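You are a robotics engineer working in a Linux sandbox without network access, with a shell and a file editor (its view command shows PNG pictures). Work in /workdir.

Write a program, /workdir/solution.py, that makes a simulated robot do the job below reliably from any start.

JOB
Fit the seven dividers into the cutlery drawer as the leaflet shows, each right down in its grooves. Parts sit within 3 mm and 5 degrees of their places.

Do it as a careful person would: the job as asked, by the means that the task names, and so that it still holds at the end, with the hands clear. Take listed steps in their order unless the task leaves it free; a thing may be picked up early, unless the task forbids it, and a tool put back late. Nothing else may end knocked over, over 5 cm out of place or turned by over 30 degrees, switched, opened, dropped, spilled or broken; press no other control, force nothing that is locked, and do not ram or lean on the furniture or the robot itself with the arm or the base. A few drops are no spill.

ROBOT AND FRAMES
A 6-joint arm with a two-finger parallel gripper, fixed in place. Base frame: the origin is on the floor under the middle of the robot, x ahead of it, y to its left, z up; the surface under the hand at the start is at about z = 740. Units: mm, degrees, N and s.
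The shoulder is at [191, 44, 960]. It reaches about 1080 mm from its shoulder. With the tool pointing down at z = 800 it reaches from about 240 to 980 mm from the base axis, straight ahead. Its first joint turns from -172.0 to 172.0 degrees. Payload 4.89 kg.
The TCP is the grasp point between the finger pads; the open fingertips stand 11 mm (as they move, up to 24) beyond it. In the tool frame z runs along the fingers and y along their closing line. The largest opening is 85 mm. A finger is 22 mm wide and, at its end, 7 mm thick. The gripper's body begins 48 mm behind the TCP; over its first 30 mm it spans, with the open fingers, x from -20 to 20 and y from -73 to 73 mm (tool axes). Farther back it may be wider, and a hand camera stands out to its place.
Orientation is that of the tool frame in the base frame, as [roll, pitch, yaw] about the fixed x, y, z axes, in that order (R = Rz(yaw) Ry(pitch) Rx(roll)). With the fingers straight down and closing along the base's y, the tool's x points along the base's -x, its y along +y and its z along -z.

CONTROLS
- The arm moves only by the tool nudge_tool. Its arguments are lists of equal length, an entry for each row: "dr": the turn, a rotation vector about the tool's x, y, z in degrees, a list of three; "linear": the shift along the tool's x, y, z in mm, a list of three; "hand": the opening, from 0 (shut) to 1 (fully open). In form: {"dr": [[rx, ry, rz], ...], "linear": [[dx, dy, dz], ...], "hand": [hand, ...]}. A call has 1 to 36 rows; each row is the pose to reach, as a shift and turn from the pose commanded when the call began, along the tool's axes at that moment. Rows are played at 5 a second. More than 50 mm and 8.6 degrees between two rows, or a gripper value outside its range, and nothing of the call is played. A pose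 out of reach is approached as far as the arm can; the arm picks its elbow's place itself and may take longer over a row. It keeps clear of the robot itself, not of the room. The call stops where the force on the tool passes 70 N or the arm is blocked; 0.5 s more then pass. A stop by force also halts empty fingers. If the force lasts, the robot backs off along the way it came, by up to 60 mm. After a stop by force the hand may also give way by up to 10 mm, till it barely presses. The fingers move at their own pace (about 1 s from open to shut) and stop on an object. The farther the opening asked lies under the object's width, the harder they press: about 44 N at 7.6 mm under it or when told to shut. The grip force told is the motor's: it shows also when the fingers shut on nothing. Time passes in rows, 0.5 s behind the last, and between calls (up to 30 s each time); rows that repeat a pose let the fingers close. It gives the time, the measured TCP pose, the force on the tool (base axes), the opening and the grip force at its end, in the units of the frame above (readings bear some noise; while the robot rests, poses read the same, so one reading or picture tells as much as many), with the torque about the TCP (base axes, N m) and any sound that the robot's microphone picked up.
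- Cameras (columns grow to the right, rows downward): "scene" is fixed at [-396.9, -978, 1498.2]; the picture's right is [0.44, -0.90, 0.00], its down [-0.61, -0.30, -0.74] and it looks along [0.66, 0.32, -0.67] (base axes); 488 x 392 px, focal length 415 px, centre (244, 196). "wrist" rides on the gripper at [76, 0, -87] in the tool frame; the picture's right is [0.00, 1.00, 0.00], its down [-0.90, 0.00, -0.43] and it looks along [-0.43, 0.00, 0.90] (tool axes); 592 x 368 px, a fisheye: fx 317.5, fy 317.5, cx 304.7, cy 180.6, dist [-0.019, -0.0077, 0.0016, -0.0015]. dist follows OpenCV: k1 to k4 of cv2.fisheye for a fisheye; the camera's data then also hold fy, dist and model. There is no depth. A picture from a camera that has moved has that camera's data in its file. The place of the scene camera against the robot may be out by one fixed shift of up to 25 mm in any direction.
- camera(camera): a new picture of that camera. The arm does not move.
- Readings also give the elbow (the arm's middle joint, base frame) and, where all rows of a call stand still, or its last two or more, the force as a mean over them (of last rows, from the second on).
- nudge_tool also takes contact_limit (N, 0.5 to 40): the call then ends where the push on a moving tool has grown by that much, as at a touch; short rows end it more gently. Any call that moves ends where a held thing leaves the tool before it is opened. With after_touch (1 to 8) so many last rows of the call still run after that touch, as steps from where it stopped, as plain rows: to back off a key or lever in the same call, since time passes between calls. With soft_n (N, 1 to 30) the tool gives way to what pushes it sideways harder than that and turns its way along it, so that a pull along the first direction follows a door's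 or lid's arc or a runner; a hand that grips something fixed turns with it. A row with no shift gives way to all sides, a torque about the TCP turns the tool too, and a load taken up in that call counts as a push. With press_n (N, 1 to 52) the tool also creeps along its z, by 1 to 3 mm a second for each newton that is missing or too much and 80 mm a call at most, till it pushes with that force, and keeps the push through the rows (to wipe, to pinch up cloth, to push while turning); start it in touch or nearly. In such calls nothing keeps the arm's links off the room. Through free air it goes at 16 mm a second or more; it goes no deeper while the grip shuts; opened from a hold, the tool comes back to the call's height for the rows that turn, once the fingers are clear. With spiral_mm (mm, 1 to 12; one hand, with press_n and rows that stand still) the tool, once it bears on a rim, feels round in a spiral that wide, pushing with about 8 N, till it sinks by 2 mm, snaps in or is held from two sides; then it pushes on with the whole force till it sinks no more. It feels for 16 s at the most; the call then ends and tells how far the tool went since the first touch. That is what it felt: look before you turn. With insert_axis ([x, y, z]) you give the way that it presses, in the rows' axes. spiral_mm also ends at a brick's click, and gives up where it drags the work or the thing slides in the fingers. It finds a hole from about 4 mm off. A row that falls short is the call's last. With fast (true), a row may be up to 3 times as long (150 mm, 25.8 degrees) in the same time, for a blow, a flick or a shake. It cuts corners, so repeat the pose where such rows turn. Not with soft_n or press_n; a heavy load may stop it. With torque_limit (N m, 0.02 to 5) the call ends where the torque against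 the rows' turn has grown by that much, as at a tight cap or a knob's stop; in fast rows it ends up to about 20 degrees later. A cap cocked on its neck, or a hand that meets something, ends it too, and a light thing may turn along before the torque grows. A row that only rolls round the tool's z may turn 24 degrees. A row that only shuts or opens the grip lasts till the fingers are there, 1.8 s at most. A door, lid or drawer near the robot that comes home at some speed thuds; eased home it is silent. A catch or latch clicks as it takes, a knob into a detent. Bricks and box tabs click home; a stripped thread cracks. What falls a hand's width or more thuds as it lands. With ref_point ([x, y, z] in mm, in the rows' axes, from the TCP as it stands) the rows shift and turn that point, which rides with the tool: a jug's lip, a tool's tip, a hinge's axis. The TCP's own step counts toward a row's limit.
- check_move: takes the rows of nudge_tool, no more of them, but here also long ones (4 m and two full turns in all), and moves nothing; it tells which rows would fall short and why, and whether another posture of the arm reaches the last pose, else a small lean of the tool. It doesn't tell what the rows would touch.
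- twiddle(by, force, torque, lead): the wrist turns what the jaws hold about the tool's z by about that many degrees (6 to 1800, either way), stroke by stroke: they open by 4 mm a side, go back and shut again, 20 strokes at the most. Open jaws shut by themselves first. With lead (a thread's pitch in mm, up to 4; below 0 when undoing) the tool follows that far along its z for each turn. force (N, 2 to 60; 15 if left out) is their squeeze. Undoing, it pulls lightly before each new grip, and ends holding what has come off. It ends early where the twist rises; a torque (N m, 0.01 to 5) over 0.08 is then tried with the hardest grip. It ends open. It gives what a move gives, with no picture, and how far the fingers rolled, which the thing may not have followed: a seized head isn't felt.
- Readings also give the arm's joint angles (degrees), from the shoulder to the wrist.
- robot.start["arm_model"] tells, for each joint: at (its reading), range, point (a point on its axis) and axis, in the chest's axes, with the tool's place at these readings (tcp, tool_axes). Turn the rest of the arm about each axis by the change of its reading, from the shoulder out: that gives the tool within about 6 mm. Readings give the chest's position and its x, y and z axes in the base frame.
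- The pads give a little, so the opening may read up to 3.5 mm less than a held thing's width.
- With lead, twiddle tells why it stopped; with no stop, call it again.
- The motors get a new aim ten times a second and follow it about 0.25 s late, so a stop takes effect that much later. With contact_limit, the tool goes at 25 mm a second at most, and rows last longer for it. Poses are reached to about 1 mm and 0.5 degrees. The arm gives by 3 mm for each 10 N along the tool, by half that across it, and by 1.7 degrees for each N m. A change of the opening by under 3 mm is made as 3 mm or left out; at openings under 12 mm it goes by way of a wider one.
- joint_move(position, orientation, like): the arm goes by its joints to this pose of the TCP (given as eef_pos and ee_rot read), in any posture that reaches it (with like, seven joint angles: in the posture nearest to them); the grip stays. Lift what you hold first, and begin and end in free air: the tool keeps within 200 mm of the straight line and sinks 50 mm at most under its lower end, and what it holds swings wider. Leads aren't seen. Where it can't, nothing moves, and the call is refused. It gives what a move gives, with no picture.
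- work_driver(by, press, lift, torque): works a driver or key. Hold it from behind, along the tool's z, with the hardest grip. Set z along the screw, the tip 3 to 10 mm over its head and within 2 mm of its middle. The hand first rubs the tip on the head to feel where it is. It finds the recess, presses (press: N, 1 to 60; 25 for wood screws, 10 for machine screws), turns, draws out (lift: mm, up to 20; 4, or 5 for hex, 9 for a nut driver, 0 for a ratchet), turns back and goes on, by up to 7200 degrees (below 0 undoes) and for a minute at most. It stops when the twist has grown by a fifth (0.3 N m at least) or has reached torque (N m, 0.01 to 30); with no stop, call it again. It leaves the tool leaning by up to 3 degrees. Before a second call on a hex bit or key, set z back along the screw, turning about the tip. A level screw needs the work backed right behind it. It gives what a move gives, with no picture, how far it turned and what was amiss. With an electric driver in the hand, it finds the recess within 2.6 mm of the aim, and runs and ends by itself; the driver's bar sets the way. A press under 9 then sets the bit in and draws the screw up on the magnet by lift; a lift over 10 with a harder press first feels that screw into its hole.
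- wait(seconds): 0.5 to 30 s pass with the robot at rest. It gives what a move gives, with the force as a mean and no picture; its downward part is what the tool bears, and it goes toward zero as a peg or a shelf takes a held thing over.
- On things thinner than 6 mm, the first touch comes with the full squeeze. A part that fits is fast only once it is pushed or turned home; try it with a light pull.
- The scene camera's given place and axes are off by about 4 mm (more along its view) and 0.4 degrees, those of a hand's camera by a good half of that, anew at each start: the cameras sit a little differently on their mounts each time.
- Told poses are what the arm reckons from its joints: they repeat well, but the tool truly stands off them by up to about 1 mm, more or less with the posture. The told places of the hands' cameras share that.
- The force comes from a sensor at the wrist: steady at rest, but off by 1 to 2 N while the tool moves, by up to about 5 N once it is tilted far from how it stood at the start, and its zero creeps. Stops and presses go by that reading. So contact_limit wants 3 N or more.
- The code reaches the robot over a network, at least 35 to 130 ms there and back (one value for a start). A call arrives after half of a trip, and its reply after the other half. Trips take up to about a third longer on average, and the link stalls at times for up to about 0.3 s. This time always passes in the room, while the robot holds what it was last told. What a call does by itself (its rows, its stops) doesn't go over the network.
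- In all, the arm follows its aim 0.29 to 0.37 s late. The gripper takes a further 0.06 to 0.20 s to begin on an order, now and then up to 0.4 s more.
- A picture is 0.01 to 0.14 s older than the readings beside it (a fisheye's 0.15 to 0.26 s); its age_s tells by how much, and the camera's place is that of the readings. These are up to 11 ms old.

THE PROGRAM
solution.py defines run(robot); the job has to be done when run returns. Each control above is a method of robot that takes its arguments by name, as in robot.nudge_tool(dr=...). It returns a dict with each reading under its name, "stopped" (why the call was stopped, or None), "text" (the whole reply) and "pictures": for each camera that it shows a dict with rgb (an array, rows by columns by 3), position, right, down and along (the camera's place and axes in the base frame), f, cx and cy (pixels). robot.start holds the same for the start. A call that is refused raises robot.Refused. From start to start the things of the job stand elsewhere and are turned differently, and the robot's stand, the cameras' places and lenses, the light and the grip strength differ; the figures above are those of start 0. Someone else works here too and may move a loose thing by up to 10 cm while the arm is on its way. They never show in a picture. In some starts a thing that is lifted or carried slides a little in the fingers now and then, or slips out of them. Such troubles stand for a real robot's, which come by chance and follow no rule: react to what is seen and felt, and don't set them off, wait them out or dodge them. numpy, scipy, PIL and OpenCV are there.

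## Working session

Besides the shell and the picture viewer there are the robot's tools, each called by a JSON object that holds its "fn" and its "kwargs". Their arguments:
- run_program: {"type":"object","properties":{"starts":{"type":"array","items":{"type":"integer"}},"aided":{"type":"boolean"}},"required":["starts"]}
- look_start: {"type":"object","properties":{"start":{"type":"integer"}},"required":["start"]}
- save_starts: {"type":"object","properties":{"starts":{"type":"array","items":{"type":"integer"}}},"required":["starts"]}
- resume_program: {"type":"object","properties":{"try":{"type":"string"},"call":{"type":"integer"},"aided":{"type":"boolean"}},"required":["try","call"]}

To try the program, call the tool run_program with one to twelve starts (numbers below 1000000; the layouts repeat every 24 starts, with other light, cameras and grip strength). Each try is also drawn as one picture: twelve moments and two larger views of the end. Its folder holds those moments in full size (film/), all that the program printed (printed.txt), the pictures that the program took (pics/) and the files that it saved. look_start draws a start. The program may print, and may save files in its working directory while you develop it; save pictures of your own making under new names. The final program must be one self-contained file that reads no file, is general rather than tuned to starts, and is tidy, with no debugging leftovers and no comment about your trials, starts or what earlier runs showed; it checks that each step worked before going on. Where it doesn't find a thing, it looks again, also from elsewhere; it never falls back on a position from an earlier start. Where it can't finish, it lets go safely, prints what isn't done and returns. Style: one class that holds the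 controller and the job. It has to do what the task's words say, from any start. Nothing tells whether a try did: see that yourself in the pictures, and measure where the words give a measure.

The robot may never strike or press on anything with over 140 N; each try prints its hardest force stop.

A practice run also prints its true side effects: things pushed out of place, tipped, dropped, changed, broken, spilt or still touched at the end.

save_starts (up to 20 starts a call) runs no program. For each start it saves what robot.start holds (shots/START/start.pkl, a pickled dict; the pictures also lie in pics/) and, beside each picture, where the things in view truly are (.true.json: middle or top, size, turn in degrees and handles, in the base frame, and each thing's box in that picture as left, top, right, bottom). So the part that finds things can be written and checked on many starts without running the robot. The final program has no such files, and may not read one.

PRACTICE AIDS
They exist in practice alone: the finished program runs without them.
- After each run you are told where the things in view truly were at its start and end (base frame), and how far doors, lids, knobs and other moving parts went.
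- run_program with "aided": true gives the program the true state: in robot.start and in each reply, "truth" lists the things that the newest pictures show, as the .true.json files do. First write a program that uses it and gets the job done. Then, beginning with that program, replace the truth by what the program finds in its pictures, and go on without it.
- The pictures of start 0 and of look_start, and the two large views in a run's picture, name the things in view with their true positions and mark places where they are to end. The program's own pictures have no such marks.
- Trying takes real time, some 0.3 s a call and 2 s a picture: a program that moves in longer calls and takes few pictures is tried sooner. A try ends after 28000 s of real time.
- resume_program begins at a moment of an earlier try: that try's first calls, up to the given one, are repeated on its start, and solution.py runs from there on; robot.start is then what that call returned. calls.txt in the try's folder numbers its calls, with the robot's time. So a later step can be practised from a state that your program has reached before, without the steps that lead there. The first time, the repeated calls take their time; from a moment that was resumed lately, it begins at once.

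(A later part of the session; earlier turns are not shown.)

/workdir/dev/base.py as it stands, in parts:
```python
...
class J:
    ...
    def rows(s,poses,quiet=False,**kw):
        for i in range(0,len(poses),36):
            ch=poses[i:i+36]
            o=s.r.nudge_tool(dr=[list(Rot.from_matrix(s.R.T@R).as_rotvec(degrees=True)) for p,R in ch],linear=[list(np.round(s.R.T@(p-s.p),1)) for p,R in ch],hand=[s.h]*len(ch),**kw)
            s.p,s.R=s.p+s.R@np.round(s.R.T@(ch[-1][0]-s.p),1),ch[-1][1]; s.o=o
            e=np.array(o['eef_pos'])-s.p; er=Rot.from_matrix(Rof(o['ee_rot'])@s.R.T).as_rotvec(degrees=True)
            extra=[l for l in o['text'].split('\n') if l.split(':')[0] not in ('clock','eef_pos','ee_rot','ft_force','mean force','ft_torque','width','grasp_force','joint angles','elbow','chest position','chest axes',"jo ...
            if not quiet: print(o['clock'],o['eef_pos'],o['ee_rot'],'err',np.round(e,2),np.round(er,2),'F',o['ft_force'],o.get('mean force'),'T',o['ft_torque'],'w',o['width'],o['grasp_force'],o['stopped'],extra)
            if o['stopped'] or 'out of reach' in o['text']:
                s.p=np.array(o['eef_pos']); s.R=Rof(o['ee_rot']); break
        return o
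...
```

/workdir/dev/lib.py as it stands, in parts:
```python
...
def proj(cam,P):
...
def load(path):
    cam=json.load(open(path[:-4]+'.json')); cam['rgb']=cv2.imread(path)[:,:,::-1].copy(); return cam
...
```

View /workdir/dev/a.png

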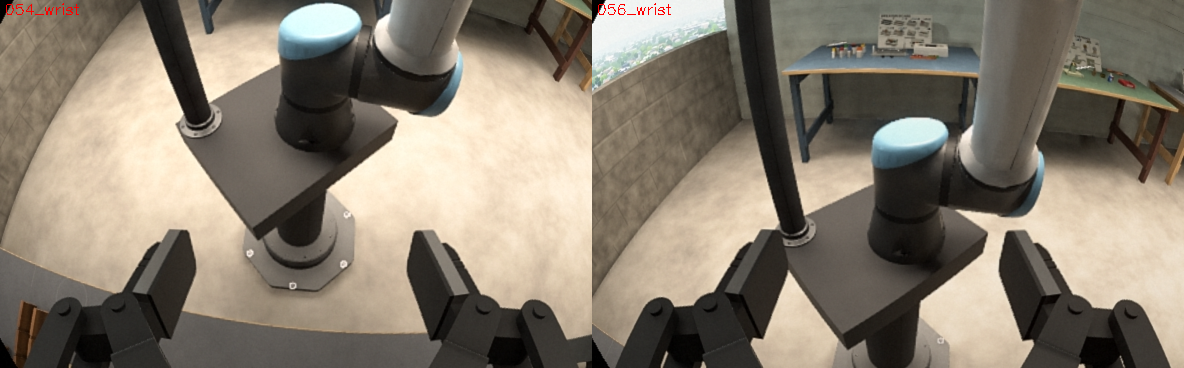

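```bash
cd /workdir
ls runs/010_start24 runs/010_start24/pics | head -20; cat > dev/truth.py <<'E'
import json,glob,numpy as np
def layout(n):
    T={}
    for f in ('scene','wrist'):
        for t in json.load(open(f'/workdir/shots/{n%24}/pics/000_{f}.true.json'))['things']: T[(t['name'],tuple(t['centre']))]=t
    out=[]
    for t in T.values():
        k=t['name'].split()[0]; c=np.array(t['centre'][:2]); y=t['yaw']
        if k=='cutlery': out.append(('drawer',c+26*np.array([np.cos(np.radians(y)),np.sin(np.radians(y))]),y))
        elif k=='long': out.append((k,c,y))
        elif k in('cross','short'): out.append((k,c,y+90))
    return out
E
python3 - <<'E'
import sys; sys.path.insert(0,'dev')
from lib import *; from truth import *
for s in [24,25,26,27,28,29,30,31,32,33,34,43]:
    cams=[load(f) for f in sorted(glob.glob(f'runs/010_start{s}/pics/*_wrist.png'))][1:]
    S={k:[] for k in('fing','all','drawer','long','cross','short')}
    for c in cams:
        im=cv2.GaussianBlur(c['rgb'].astype(np.float32),(0,0),0.8)+2
        S['fing'].append(np.r_[im[300:360,90:170].reshape(-1,3),im[300:360,440:520].reshape(-1,3)]); S['all'].append(im[::8,::8].reshape(-1,3))
        for k,p,y in layout(s):
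            L=dict(drawer=150,long=170,cross=90,short=25)[k]; u=np.array([np.cos(np.radians(y)),np.sin(np.radians(y)),0])
            P=np.r_[p,755 if k=='drawer' else 778]+np.linspace(-L,L,20)[:,None]*u
            uv=proj(c,P).round().astype(int); ok=(uv[:,0]>40)&(uv[:,0]<550)&(uv[:,1]>0)&(uv[:,1]<215)
            S[k].append(im[uv[ok,1],uv[ok,0]])
    o='%d'%s
    for k,v in S.items():
        v=np.log(np.concatenate(v)); a=v[:,0]-v[:,1]; b=v[:,1]-v[:,2]
        o+=' | %s %.2f %.2f %3.0f'%(k[:2],np.median(a),np.median(b),np.exp(np.median(v[:,1])))
    print(o)
E
```

```text
runs/010_start24:
calls.txt
film
film.png
pics
printed.txt
solution.py

runs/010_start24/pics:
000_scene.json
000_scene.png
000_wrist.json
000_wrist.png
003_wrist.json
003_wrist.png
006_wrist.json
006_wrist.png
008_wrist.json
008_wrist.png
010_wrist.json
24 | fi 0.08 0.14  28 | al 0.08 0.14  81 | dr 0.22 0.43 121 | lo 0.46 0.64  37 | cr 0.45 0.69  35 | sh 0.40 0.56  42
25 | fi 0.02 0.07  32 | al 0.03 0.09 115 | dr 0.16 0.35 182 | lo 0.43 0.63  49 | cr 0.43 0.63  45 | sh 0.39 0.51  71
26 | fi 0.06 0.15  41 | al 0.06 0.15 113 | dr 0.18 0.40 197 | lo 0.43 0.62  70 | cr 0.43 0.63  72 | sh 0.41 0.61  68
27 | fi 0.10 0.14  40 | al 0.11 0.15 132 | dr 0.21 0.42 208 | lo 0.50 0.68  61 | cr 0.49 0.67  66 | sh 0.43 0.55  88
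28 | fi 0.03 0.11  32 | al 0.03 0.11  96 | dr 0.17 0.41 163 | lo 0.40 0.59  47 | cr 0.43 0.66  51 | sh 0.38 0.49  62
29 | fi 0.07 0.16  29 | al 0.09 0.17  83 | dr 0.21 0.46 126 | lo 0.46 0.72  36 | cr 0.43 0.68  35 | sh 0.41 0.61  45
30 | fi 0.04 0.12  28 | al 0.05 0.13  91 | dr 0.16 0.38 153 | lo 0.44 0.67  42 | cr 0.44 0.69  46 | sh 0.37 0.51  56
31 | fi 0.02 0.11  31 | al 0.02 0.10  81 | dr 0.15 0.38 147 | lo 0.38 0.58  40 | cr 0.37 0.57  33 | sh 0.35 0.50  52
32 | fi 0.09 0.14  32 | al 0.10 0.15  98 | dr 0.20 0.42 148 | lo 0.46 0.64  43 | cr 0.47 0.71  44 | sh 0.38 0.47  70
33 | fi 0.04 0.07  35 | al 0.05 0.10 110 | dr 0.17 0.36 179 | lo 0.45 0.64  49 | cr 0.43 0.63  65 | sh 0.39 0.52  68
34 | fi -0.02 0.05  30 | al 0.01 0.08  96 | dr 0.14 0.38 154 | lo 0.37 0.54  44 | cr 0.39 0.56  62 | sh 0.35 0.51  52
43 | fi -0.06 0.06  32 | al -0.05 0.07  81 | dr 0.09 0.35 128 | lo 0.30 0.52  40 | cr 0.34 0.60  38 | sh 0.25 0.41  58
```

```bash
mkdir -p /workdir/src && cd /workdir && cat > src/a_head.py <<'E'
"""Fits the seven dividers into the cutlery drawer, in the order and at the places that the leaflet shows.

Things are found by colour in pictures of the hand camera and then measured by fitting the edges of box models.
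Above the drawer one picture gives both the grooves and the held divider; the last millimetre is felt by force.
Poses are 4 x 4 matrices in the base frame; units are mm, degrees and N.
"""
from itertools import product
from types import SimpleNamespace

import cv2
import numpy as np
from numpy.linalg import inv, norm
from scipy.spatial.transform import Rotation

# The drawer's frame lies on the table under the middle of its inside, with x away from the handle.
# A divider's frame lies in the middle of its lower edge, with x along it.
TABLE, FLOOR, RIM, RACK, HEIGHT = 740.0, 12.0, 60.0, 6.0, 46.0
LANE, SHORT_SLOTS, CROSS_SLOT = 36.67, (-130.0, -70.0, -10.0), 70.0

# The leaflet's steps: kind, x, y and turn in the drawer's frame.
LEAFLET = [("long", 0, LANE, 0), ("long", 0, -LANE, 0), ("cross", CROSS_SLOT, 0, 90),
           ("short", -130, 73.6, 90), ("short", -10, 73.6, 90), ("short", -70, 0, 90), ("short", -130, -73.6, 90)]


def frame(x=0.0, y=0.0, z=0.0, roll=0.0, pitch=0.0, yaw=0.0):
    pose = np.eye(4)
    pose[:3, :3] = Rotation.from_euler("xyz", [roll, pitch, yaw], degrees=True).as_matrix()
    pose[:3, 3] = x, y, z
    return pose


def twist(step):
    """The pose for a shift and a rotation vector."""
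    pose = frame(*step[:3])
    pose[:3, :3] = Rotation.from_rotvec(step[3:], degrees=True).as_matrix()
    return pose


def untwist(pose):
    return np.r_[pose[:3, 3], Rotation.from_matrix(pose[:3, :3]).as_rotvec(degrees=True)]


def apply(pose, points):
    return np.asarray(points) @ pose[:3, :3].T + pose[:3, 3]


def heading(vector):
    return np.degrees(np.arctan2(vector[1], vector[0]))


def wrap(angle):
    return (angle + 180) % 360 - 180


def between(half, slots, width):
    """The stretches of -half..half that the slots leave standing."""
    cuts = [-half] + [slot + side * width / 2 for slot in slots for side in (-1, 1)] + [half]
    return list(zip(cuts[::2], cuts[1::2]))


def solid(boxes, length, thickness):
    """A union of boxes, each given by its three ranges, with points sampled along its outer edges."""
    boxes = np.sort(np.array(boxes, float), axis=2)
    points, runs, outward = [], [], []
    for box, axis, sides in product(boxes, range(3), product((0, 1), repeat=2)):
        across = [k for k in range(3) if k != axis]
        count = max(3, int(np.ptp(box[axis]) / 4))
        edge, out = np.zeros((count, 3)), np.zeros((2, 3))
        edge[:, axis] = np.linspace(*box[axis], count + 2)[1:-1]
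        edge[:, across] = box[across, sides]
        out[[0, 1], across] = 2 * np.array(sides) - 1
        beside = edge[:, None, None] + 0.1 * (np.array([[1, 1], [1, -1], [-1, 1]]) @ out)[:, None]
        edge = edge[~((beside > boxes[..., 0]) & (beside < boxes[..., 1])).all(3).any((1, 2))]
        points += list(edge)
        runs += [np.eye(3)[axis]] * len(edge)
        outward += [out.sum(0)] * len(edge)
    points, outward = np.array(points), np.array(outward)
    # Edges are rounded, so they show a little inside the box.
    return SimpleNamespace(boxes=boxes, points=points - 0.2 * outward, skin=points + 0.1 * outward,
                           runs=np.array(runs), length=length, thickness=thickness)


def drawer_shape():
    boxes = [((-202, 202), (-117, 117), (-20, FLOOR)), ((-220, -202), (-128, 128), (0, 95))]
    for side in (-1, 1):
        boxes += [((-202, 202), (108.5 * side, 117 * side), (FLOOR, RIM)),
                  ((193.5 * side, 202 * side), (-108.5, 108.5), (FLOOR, RIM))]
        boxes += [(x, (105 * side, 108.5 * side), (FLOOR, RIM))
                  for x in between(193.5, SHORT_SLOTS + (CROSS_SLOT,), 7.2)]
        boxes += [((190 * side, 193.5 * side), y, (FLOOR, RIM)) for y in between(105, (-LANE, LANE), 11.2)]
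    return solid(boxes, 404, 234)


def long_shape():
    web = [((x - 3.6, x + 3.6), (-2, 2), (0, HEIGHT)) for x in SHORT_SLOTS]
    under_notch = [((CROSS_SLOT - 3.6, CROSS_SLOT + 3.6), (-5, 5), (0, HEIGHT / 2))]
    full = [(x, (-5, 5), (0, HEIGHT)) for x in between(192.5, SHORT_SLOTS + (CROSS_SLOT,), 7.2)]
    return solid(web + under_notch + full, 385, 10)


def cross_shape():
    legs = [(x, (-3, 3), (0, HEIGHT / 2)) for x in between(107, (-LANE, LANE), 11.2)]
    return solid(legs + [((-107, 107), (-3, 3), (HEIGHT / 2, HEIGHT))], 214, 6)


SHAPES = {"drawer": drawer_shape(), "long": long_shape(), "cross": cross_shape(),
          "short": solid([((-34.4, 34.4), (-3, 3), (0, HEIGHT))], 68.8, 6)}


def gripper_boxes(width):
    """Boxes round the fingers, their links and the body, in the tool's frame."""
    half, tip = width / 2, 25.5 - 12 * (width / 85) ** 2
    boxes = [((-40, 40), (-45, 45), (-120, -48))]
    for side in (-1, 1):
        boxes += [((-13, 13), (side * (half - 1), side * (half + 10)), (tip - 42, tip)),
                  ((-17, 17), (side * (half + 1), side * (half + 19)), (tip - 60, tip - 20)),
                  ((-22, 22), (side * (half * 0.6 + 2), side * 76), (-80, tip - 46))]
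    return np.sort(np.array(boxes, float), axis=2)


def hidden(points, eye, boxes):
    """Which of the points have one of the boxes between them and the eye."""
    way = (eye - points)[:, None, :, None]
    cuts = (boxes - points[:, None, :, None]) / np.where(abs(way) < 1e-9, 1e-9, way)
    enter, leave = cuts.min(3).max(2), cuts.max(3).min(2)
    return ((leave > enter) & (leave > 0) & (enter < 1)).any(1)


def project(lens, points):
    """Pixels of points given in the fisheye camera's frame."""
    radius = np.hypot(points[..., 0], points[..., 1]) + 1e-9
    angle = np.arctan2(radius, points[..., 2])
    bent = angle * np.polyval(list(lens["dist"])[::-1] + [1], np.minimum(angle, 1.3) ** 2)
    return points[..., :2] * (bent / radius)[..., None] * [lens["f"], lens["fy"]] + [lens["cx"], lens["cy"]]


def sample(image, pixels, border=0.0):
    return cv2.remap(image, pixels.astype(np.float32), None, cv2.INTER_LINEAR,
                     borderMode=cv2.BORDER_CONSTANT, borderValue=border)


def edge_strength(image, pixels, normals, reach):
    """Offsets across each edge point, half a pixel apart, and the change of colour at each."""
    offsets = np.arange(-np.ceil(reach) - 1.25, np.ceil(reach) + 1.3, 0.5)
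    line = pixels[:, None] + offsets[:, None] * normals[:, None]
    along = (normals[:, ::-1] * [1, -1])[:, None]
    colours = sum(cv2.remap(image, (line + k * along).astype(np.float32), None, cv2.INTER_CUBIC,
                            borderMode=cv2.BORDER_REPLICATE) for k in (-1, 0, 1)) / 3
    return offsets[:-3] + 0.75, norm(colours[:, 3:] - colours[:, :-3], axis=2)


def nearest_edges(offsets, strength, reach):
    """Offset and strength of the clearest edge near the middle of each line."""
    before, here, after = strength[:, :-2], strength[:, 1:-1], strength[:, 2:]
    peaks = here * ((here > before) & (here >= after))
    pick = np.arange(len(peaks)), np.argmax(peaks * np.exp(-(offsets[1:-1] / reach) ** 2), axis=1)
    fraction = 0.5 * (before - after)[pick] / np.minimum((before - 2 * here + after)[pick], -1e-6)
    return offsets[1:-1][pick[1]] + 0.5 * np.clip(fraction, -1, 1), peaks[pick]


def best_bars(plan, cell, length, width, gap, count):
    """Column, row, turn and score of the rectangles that a plan fills best while it is empty round them."""
    size = len(plan)
    middle = (size - 1) / 2
    best, turns = np.full(plan.shape, -1.0, np.float32), np.zeros(plan.shape)

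    def mean(image, span, shift):
        blurred = cv2.blur(image, tuple(max(1, 2 * round(s / cell / 2 - 0.5) + 1) for s in span))
        return np.roll(blurred, (round(shift[1] / cell), round(shift[0] / cell)), (1, 0)[::-1])

    for turn in np.arange(0, 180, 2.0):
        rotation = cv2.getRotationMatrix2D((middle, middle), turn, 1)
        turned = cv2.warpAffine(plan, rotation, (size, size))
        thirds = [mean(turned, (length / 3, width), (k * length / 3, 0)) for k in (-1, 0, 1)]
        sides = [mean(turned, (length, 6), (0, k * (width / 2 + gap))) for k in (-1, 1)]
        ends = [mean(turned, (gap, width), (k * (length / 2 + gap * 0.7), 0)) for k in (-1, 1)]
        score = (np.min(thirds, 0) + np.mean(thirds, 0)) / 2 - 0.25 * sum(sides) - 0.35 * sum(ends)
        score = cv2.warpAffine(score, rotation, (size, size), flags=cv2.INTER_LINEAR | cv2.WARP_INVERSE_MAP)
        turns[score > best] = turn
        best = np.maximum(best, score)
    found = []
    for _ in range(count):
        row, column = np.unravel_index(np.argmax(best), best.shape)
        found.append((column, row, turns[row, column], best[row, column]))
        span = (1.2 * length / cell, (width + 50) / cell)
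        corners = cv2.boxPoints(((float(column), float(row)), span, turns[row, column]))
        cv2.fillPoly(best, [corners.round().astype(np.int32)], -1)
    return found

E
cat > src/c_vision.py <<'E'
    # Seeing

    def view_from(self, picture, width):
        told = frame(*picture["position"])
        told[:3, :3] = Rotation.from_matrix(np.c_[picture["right"], picture["down"], picture["along"]]).as_matrix()
        image = picture["rgb"].astype(np.float32)
        logs = np.log(cv2.GaussianBlur(image, (0, 0), 0.7) + 3)
        # The square root evens out the contrast of edges in light and in shade.
        return SimpleNamespace(lens=picture, told=told, tool=told @ inv(self.told_mount), fingers=gripper_boxes(width),
                               image=image * (200 / np.percentile(image, 90)), tint=logs[..., :2] - logs[..., 1:])

    def plan(self, views, middle, half, cell, heights, kind):
        """A map from above of where the views agree on the colour of that kind at all these heights."""
        steps = np.arange(-half, half + cell, cell, dtype=np.float32)
        ground = np.dstack(np.meshgrid(middle[0] + steps, middle[1] + steps) + (np.zeros((len(steps),) * 2),))
        total = weights = 0
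        for view in views:
            camera = view.told @ self.mount_error
            red, yellow = np.moveaxis(view.tint - self.cast, 2, 0)
            colour = np.clip((yellow - 0.1) / 0.1 if kind == "drawer" else (red - 0.2) / 0.12, 0, 1).astype(np.float32)
            clear = np.ones_like(colour)
            for box in view.fingers[1:]:
                outline = project(view.lens, apply(inv(camera) @ view.tool, list(product(*box))))
                cv2.fillConvexPoly(clear, cv2.convexHull(outline.astype(np.int32)), 0)
            pixels = [project(view.lens, apply(inv(camera), ground + [0, 0, self.level + z])) for z in heights]
            sight = camera[:3, 3] - ground - [0, 0, self.level]
            weight = np.min([sample(clear, p) for p in pixels], 0) * (sight[..., 2] / norm(sight, axis=2)) ** 6
            total = total + weight * np.mean([sample(colour, p) for p in pixels], 0)
            weights = weights + weight
        return (total / (weights + 1e-3)).astype(np.float32)

    def sightings(self, view, shape, pose, others, reach):
        """The visible edge points of a shape: how the picture changes across each, and how each moves with the pose."""
        camera = view.told @ self.mount_error
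        relative = inv(camera) @ pose
        points = apply(relative, shape.points)
        pixels = project(view.lens, points)
        run = project(view.lens, points + 0.1 * shape.runs @ relative[:3, :3].T) - pixels
        rows, columns = view.image.shape[:2]
        seen = (pixels > 4).all(1) & (pixels < [columns - 5, rows - 5]).all(1)
        seen &= norm(run, axis=1) * norm(points, axis=1) > 0.035 * view.lens["f"]
        for boxes, where in [(shape.boxes, pose), (view.fingers, view.tool)] + [(s.boxes, p) for s, p in others]:
            seen[seen] = ~hidden(apply(inv(where) @ pose, shape.skin[seen]), apply(inv(where), camera[:3, 3]), boxes)
        if not seen.any():
            return None
        points, pixels, run = points[seen], pixels[seen], run[seen]
        normals = run[:, ::-1] * [-1, 1] / norm(run, axis=1)[:, None]
        slope = np.stack([((project(view.lens, points + 0.01 * axis) - pixels) * normals).sum(1) / 0.01
                          for axis in np.eye(3)], 1)
        own = slope @ relative[:3, :3]
        moves = np.c_[own, np.radians(np.cross(shape.points[seen], own)), -slope, -np.radians(np.cross(points, slope))]
        return (*edge_strength(view.image, pixels, normals, reach), moves)

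    def gather(self, views, shape, pose, others, reach):
        parts = [part for part in (self.sightings(view, shape, pose, others, reach) for view in views) if part]
        if not parts:
            return None
        return parts[0][0], np.vstack([part[1] for part in parts]), np.vstack([part[2] for part in parts])

    def search(self, views, shape, pose, others, ranges):
        """The pose near this one, on a grid of the given steps along its six axes, that most edges vote for."""
        seen = self.gather(views, shape, pose, others, 40)
        if seen is None:
            return pose
        offsets, strength, moves = seen
        votes = strength ** 2 / (strength ** 2 + 15 ** 2)
        votes = cv2.blur(votes, (3, 1)) - cv2.blur(votes, (25, 1))
        keep = slice(None, None, len(votes) // 2500 + 1)
        votes, moves = np.pad(votes[keep], ((0, 0), (1, 1))), moves[keep, :6]
        grid = np.array(list(product(*[np.atleast_1d(steps) for steps in ranges])), float)
        scores = [np.take_along_axis(votes, np.clip((moves @ part.T - offsets[0]) * 2 + 1.5, 0, len(offsets) + 1)
                                     .astype(int), 1).sum(0) for part in np.array_split(grid, len(grid) // 500 + 1)]
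        return pose @ twist(grid[np.argmax(np.concatenate(scores))])

    def fit(self, views, shape, pose, others, spread, mount_spread=None, reaches=(4, 3, 2, 1.5, 1.5)):
        """Draws a shape's edges onto the pictures'. Returns the pose and the share of its edges that were found."""
        spread = np.r_[spread, np.full(6, 1e-6) if mount_spread is None else mount_spread]
        moved, share = np.zeros(12), 0.0
        for reach in reaches:
            seen = self.gather(views, shape, pose, others, reach + 1)
            if seen is None:
                return pose, 0.0
            offsets, strength, moves = seen
            offset, strength = nearest_edges(offsets, strength, reach)
            step = np.zeros(12)
            for _ in range(5):
                miss = offset - moves @ step
                weight = np.clip((strength - 4) / 30, 0, 1) / (1 + (3 * miss / reach) ** 2) ** 2
                step = np.linalg.solve(moves.T @ (moves * weight[:, None]) + np.diag(spread ** -2.0),
                                       moves.T @ (weight * offset) - moved / spread ** 2)
            moved += step
            pose = pose @ twist(step[:6])
            self.mount_error = self.mount_error @ twist(step[6:])
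            share = ((abs(miss) < 0.8) & (strength > 10)).sum() / (len(miss) + 10)
        return pose, share

    def candidates(self, views, kind, middle, half, count):
        """Things of that kind within a square, as (pose, share of edges found, colour score), the best first."""
        shape, drawer = SHAPES[kind], kind == "drawer"
        cell = 5 if drawer else 3
        plan = self.plan(views, middle, half, cell, (RIM,) if drawer else (24, 36, 48), kind)
        found = []
        for column, row, turn, score in best_bars(plan, cell, shape.length, shape.thickness, 16, count):
            if score < 0.25:
                break
            place = middle[0] - half + column * cell, middle[1] - half + row * cell, self.level + (0 if drawer else RACK)
            swing = np.linspace(-1, 1, 13) * (2.5 if shape.length > 300 else 4 if shape.length > 100 else 9)
            fits = []
            for way in (0, 180) if kind in ("drawer", "long") else (0,):
                pose = self.search(views, shape, frame(*place, yaw=turn + way), [],
                                   (np.arange(-14, 15, 1.5), np.arange(-9, 10, 1.0), 0, 0, 0, swing))
                fits.append(self.fit(views, shape, pose, [], STANDING, reaches=(2.5, 2, 1.5)))
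            found.append((*max(fits, key=lambda fit: fit[1]), score, [f[1] for f in fits]))
        return found

E
cat > dev/off.py <<'E'
import sys,glob,json,time; sys.path.insert(0,'/workdir/dev')
import numpy as np, cv2
from truth import layout
src=open('/workdir/src/a_head.py').read()+"\nSTANDING=(5,5,.01,.001,.001,3)\nclass V:\n"+open('/workdir/src/c_vision.py').read()
exec(src)
def pic(f):
    c=json.load(open(f[:-4]+'.json')); c['rgb']=cv2.imread(f)[:,:,::-1].copy(); return c
def mk():
    v=V(); v.mount_error=np.eye(4); v.level=740.; v.cast=np.zeros(2)
    m=np.eye(4); a=np.array([-0.4286,0,0.9035]); r=np.array([0,1.,0]); m[:3,:3]=np.c_[r,np.cross(a,r),a]; m[:3,3]=[76,0,-86.6]; v.told_mount=m
    return v
E
cat > dev/t1.py <<'E'
from off import *
ims=[]
for s in [int(a) for a in sys.argv[1:]]:
    v=mk(); t0=time.time()
    views=[v.view_from(pic(f),85) for f in sorted(glob.glob(f'/workdir/runs/010_start{s}/pics/*_wrist.png'))[1:]]
    v.cast=np.median(np.concatenate([w.tint[::8,::8].reshape(-1,2) for w in views]),0)
    c=json.load(open(f'/workdir/runs/010_start{s}/pics/000_scene.json')); p=np.array(c['position']);a=np.array(c['along']);h=p+a*(740-p[2])/a[2]
    T=layout(s); o=str(s)
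    for k,n in (('drawer',2),('long',3),('cross',2),('short',5)):
        o+='\n  '+k
        for pose,share,score,sh in v.candidates(views,k,h,660,n):
            t=min([t for t in T if t[0]==k],key=lambda t:norm(t[1]-pose[:2,3])); e=inv(frame(*t[1],yaw=t[2]))@pose
            ya=heading(e[:3,0]); ya=ya if k in('drawer','long') else wrap(2*ya)/2
            o+=' [%.2f %s: %.0f %.0f %.1f]'%(score,'/'.join('%.2f'%x for x in sh),e[0,3],e[1,3],ya)
    print(o,'%.0fs'%(time.time()-t0))
    ims.append(np.dstack([v.plan(views,h,660,3,(RIM,),'drawer')*0.6]*2+[v.plan(views,h,660,3,(24,36,48),'x')])*255)
cv2.imwrite('/workdir/dev/a.png',np.hstack(ims[:3]))
E
cd dev && python3 t1.py 24 30 32
```

```text
24
  drawer [0.73 0.43/0.59: 1 1 -0.3] [0.31 0.13/0.14: 300 -25 59.9]
  long [0.68 0.68/0.72: 2 -1 -0.1] [0.58 0.59/0.67: -0 -1 -0.1] [0.27 0.27/0.26: -39 -95 147.8]
  cross [0.54 0.59: 2 -2 -0.3] [0.50 0.40: -497 618 52.9]
  short [0.80 0.49: -0 -0 -0.2] [0.72 0.57: 0 1 0.7] [0.72 0.57: 1 1 0.1] [0.69 0.55: -1 -2 -1.0] [0.55 0.61: -288 -575 -21.0] 6s
30
  drawer [0.73 0.38/0.61: 1 -4 -0.6] [0.30 0.14/0.13: 345 106 -89.5]
  long [0.72 0.48/0.55: -3 -4 -0.8] [0.72 0.52/0.56: -3 -2 -0.7] [0.34 0.24/0.23: -75 -76 179.0]
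  cross [0.79 0.66: -3 -5 1.1] [0.51 0.36: -37 715 11.0]
  short [0.79 0.52: -4 -2 -0.9] [0.76 0.56: -2 -1 0.4] [0.74 0.46: -3 -3 -1.1] [0.70 0.60: -2 -2 0.6] [0.57 0.41: -16 -724 -11.4] 6s
32
  drawer [0.69 0.35/0.50: 3 -2 -0.2] [0.37 0.11/0.12: 253 5 71.6]
  long [0.60 0.60/0.67: -3 -4 -0.2] [0.55 0.48/0.53: -3 -4 0.0] [0.30 0.22/0.21: 45 -90 -171.7]
  cross [0.71 0.61: -4 -4 -0.2] [0.41 0.39: -142 105 -9.8]
  short [0.53 0.50: -1 -4 0.4] [0.51 0.52: -2 -6 -0.4] [0.50 0.53: -2 -5 -0.4] [0.48 0.56: -2 -3 0.6] [0.47 0.50: 10 -794 2.1] 6s[ WARN:0@20.102] global loadsave.cpp:1063 imwrite_ Unsupported depth image for selected encoder is fallbacked to CV_8U.
```

View /workdir/dev/a.png

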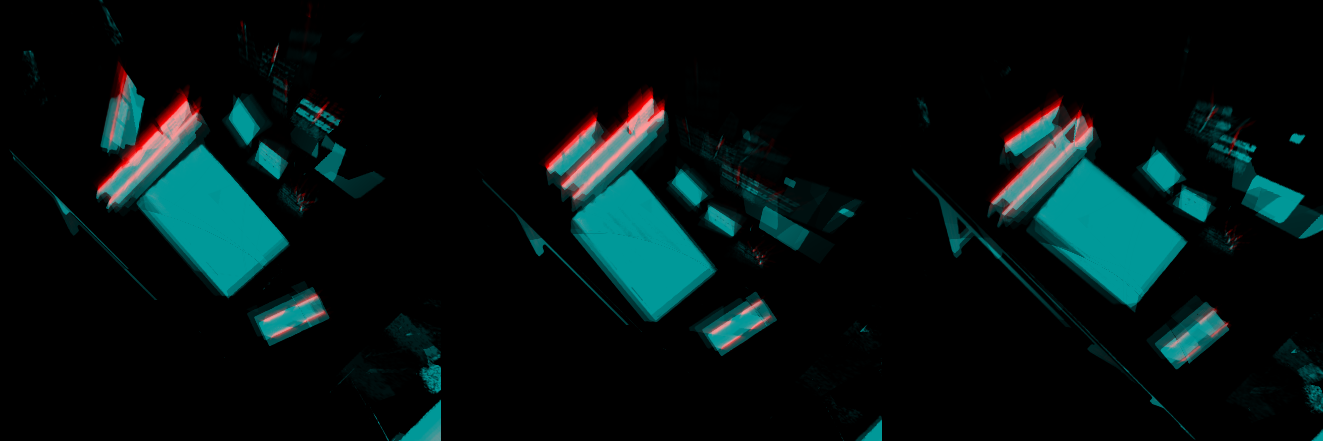

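```bash
cd /workdir && cat >> dev/off.py <<'E'
def draw(v,view,items,box=None,sc=2):
    im=cv2.resize(np.clip(view.image,0,255).astype(np.uint8)[:,:,::-1],None,fx=sc,fy=sc,interpolation=cv2.INTER_CUBIC)
    cam=view.told@v.mount_error
    for i,(shape,pose) in enumerate(items):
        seen=np.ones(len(shape.points),bool)
        for b,w in [(view.fingers,view.tool)]+[(s.boxes,p) for s,p in items]:
            seen[seen]=~hidden(apply(inv(w)@pose,shape.skin[seen]),apply(inv(w),cam[:3,3]),b)
        for u in project(view.lens,apply(inv(cam)@pose,shape.points[seen])):
            cv2.circle(im,tuple(int(round(x)) for x in (u+.5)*sc-.5),1,[(0,0,255),(0,255,0),(255,255,0),(255,0,255)][i%4],-1)
    if box: im=im[box[1]*sc:box[3]*sc,box[0]*sc:box[2]*sc]
    return im
np.set_printoptions(suppress=True,precision=2,linewidth=170)
E
cat > dev/t2.py <<'E'
from off import *
v=mk(); D=SHAPES['drawer']
fs=sorted(glob.glob('/workdir/runs/005_start0/pics/0*_wrist.png'))[1:33]
for sel in (fs[0:32:6],fs[1:32:6],fs[2:32:6],fs):
    v.mount_error=np.eye(4); views=[v.view_from(pic(f),85) for f in sel]; t0=time.time()
    pose,sh=v.fit(views,D,frame(356.5,-621,740,yaw=-131),[],(5,5,2,.001,.001,3),(3,3,3,.4,.4,.4),reaches=(6,4,3,2,1.5,1.5))
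    print(pose[:3,3],heading(pose[:3,0]),sh,untwist(v.mount_error),time.time()-t0)
drawer=pose; v.level=pose[2,3]
P=lambda n:pic('/workdir/runs/008_start0/pics/%03d_wrist.png'%n)
ims=[]
for kind,rack,ns,w in (('long',frame(167.6,-811.8,746,yaw=-45.8),(2,4,8,12,16,19),9.9),('cross',frame(57.8,-965.25,746,yaw=-78),(98,100,104,108,111,113),5.9),('short',frame(551.5,-283.4,746,yaw=-25.1),(142,144,148,151,153,155),5.9)):
    S=SHAPES[kind]; rack[2,3]=v.level+6
    ns=[int(f[-13:-10]) for f in sorted(glob.glob('/workdir/runs/008_start0/pics/*_wrist.png')) if ns[0]<=int(f[-13:-10])<=ns[-1]]
    for n in ns[:2]:
        view=v.view_from(P(n),34); p,sh=v.fit([view],S,rack,[],(5,5,.01,.001,.001,3)); print(kind,n,untwist(inv(rack)@p),'%.2f'%sh)
    ims.append(draw(v,view,[(S,p)],(200,0,410,368)))
    held=inv(v.view_from(P(ns[2]),w).tool)@p
    for n in ns[2:]:
        view=v.view_from(P(n),w); q,sh=v.fit([view],S,view.tool@held,[],(3,1,1,.01,1,.2)); s='%s %d held %s %.2f'%(kind,n,untwist(inv(view.tool@held)@q),sh)
        if n>=ns[4]:
            d,sh=v.fit([view],D,drawer,[(S,q)],(3,3,.3,.05,.05,1)); s+=' drawer %s %.2f rel %s'%(untwist(inv(drawer)@d),sh,(inv(d)@q)[:3,3])
        print(s)
    ims.append(draw(v,view,[(S,q),(D,d)],(200,0,410,368)))
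cv2.imwrite('/workdir/dev/a.png',np.hstack([ims[1],ims[2],ims[3],ims[5]]))
E
cd dev && python3 t2.py
```

```text
[ 355.21 -620.16  738.51] -131.1962348468103 0.8581495098039216 [ 1.25  0.23 -0.64  0.01  0.07  0.09] 0.39825439453125
[ 355.29 -620.32  740.59] -131.22303305587045 0.8095238095238095 [ 1.4   0.7  -2.52 -0.01  0.04  0.12] 0.37732911109924316
[ 355.26 -620.13  738.  ] -131.16109709064227 0.8414120126448894 [1.45 0.15 0.02 0.05 0.04 0.07] 0.28144383430480957
[ 355.27 -620.24  739.79] -131.21668459024193 0.8251006995972016 [ 1.41  0.54 -1.69 -0.01  0.04  0.11] 2.012230157852173
long 2 [-0.06  0.45 -0.    0.   -0.    0.02] 0.67
long 4 [-0.19  0.26 -0.   -0.   -0.    0.06] 0.59
long 8 held [ 0.02 -0.28 -0.06  0.   -0.12  0.  ] 0.59
long 12 held [-0.37  0.19  0.02  0.    0.17 -0.02] 0.62
long 16 held [-0.71  0.05  0.24  0.    0.42 -0.03] 0.74 drawer [-0.22 -0.43 -0.04 -0.   -0.01  0.06] 0.83 rel [ -2.    37.37 115.34]
long 19 held [-0.7   0.08  0.21 -0.    0.4  -0.02] 0.72 drawer [-0.42  0.3   0.16 -0.01  0.    0.06] 0.83 rel [-1.98 37.1  63.98]
cross 98 [-0.16 -0.22 -0.    0.   -0.   -0.54] 0.73
cross 100 [ 0.1   0.31 -0.   -0.    0.   -0.37] 0.63
cross 104 held [-0.01 -0.52  0.07  0.   -0.09  0.04] 0.61
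cross 107 held [-0.38 -0.29  0.1   0.    0.71  0.01] 0.61
cross 111 held [-0.36 -0.4   0.12 -0.    0.66  0.04] 0.65 drawer [-0.12 -0.09 -0.07  0.   -0.02 -0.03] 0.70 rel [ 69.32   0.48 115.75]
cross 113 held [-0.35 -0.32  0.07 -0.    0.66  0.03] 0.65 drawer [-0.7   0.15 -0.11 -0.   -0.01  0.03] 0.64 rel [69.86  0.45 63.75]
short 142 [-0.57  0.26  0.   -0.   -0.   -0.76] 0.62
short 146 [-0.28 -0.28 -0.    0.   -0.   -1.02] 0.50
short 149 held [ 0.3   0.04  0.02 -0.    0.01 -0.  ] 0.03
short 153 held [ 0.01  0.07 -0.01 -0.   -0.   -0.  ] 0.00
short 155 held [-0.63  0.03 -0.04 -0.   -0.06 -0.  ] 0.05 drawer [-0.56  0.19  0.03  0.   -0.    0.09] 0.74 rel [-128.94  117.45  -43.55]
```

```bash
cd /workdir/dev && sed -i 's/(142,144,148,151,153,155)/(139,155)/; s/for sel in (fs\[0:32:6\],fs\[1:32:6\],fs\[2:32:6\],fs)/for sel in (fs,)/' t2.py && python3 t2.py | tail -6
```

```text
short 140 [-1.04  0.09 -0.    0.   -0.    0.38] 0.76
short 142 [-0.57  0.26  0.   -0.   -0.   -0.76] 0.62
short 146 held [ 0.32  0.2   0.06 -0.   -0.07  0.01] 0.56
short 149 held [ 0.27 -0.    0.05  0.   -0.06  0.01] 0.65
short 153 held [ 0.66 -0.05  0.14 -0.    0.35  0.  ] 0.50 drawer [-0.54  0.02 -0.09 -0.   -0.01  0.06] 0.79 rel [-129.8    73.26  116.24]
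short 155 held [ 0.36  0.13  0.04 -0.    0.04 -0.  ] 0.36 drawer [-0.55  0.19  0.03  0.    0.    0.09] 0.76 rel [-130.1    76.23   65.62]
```

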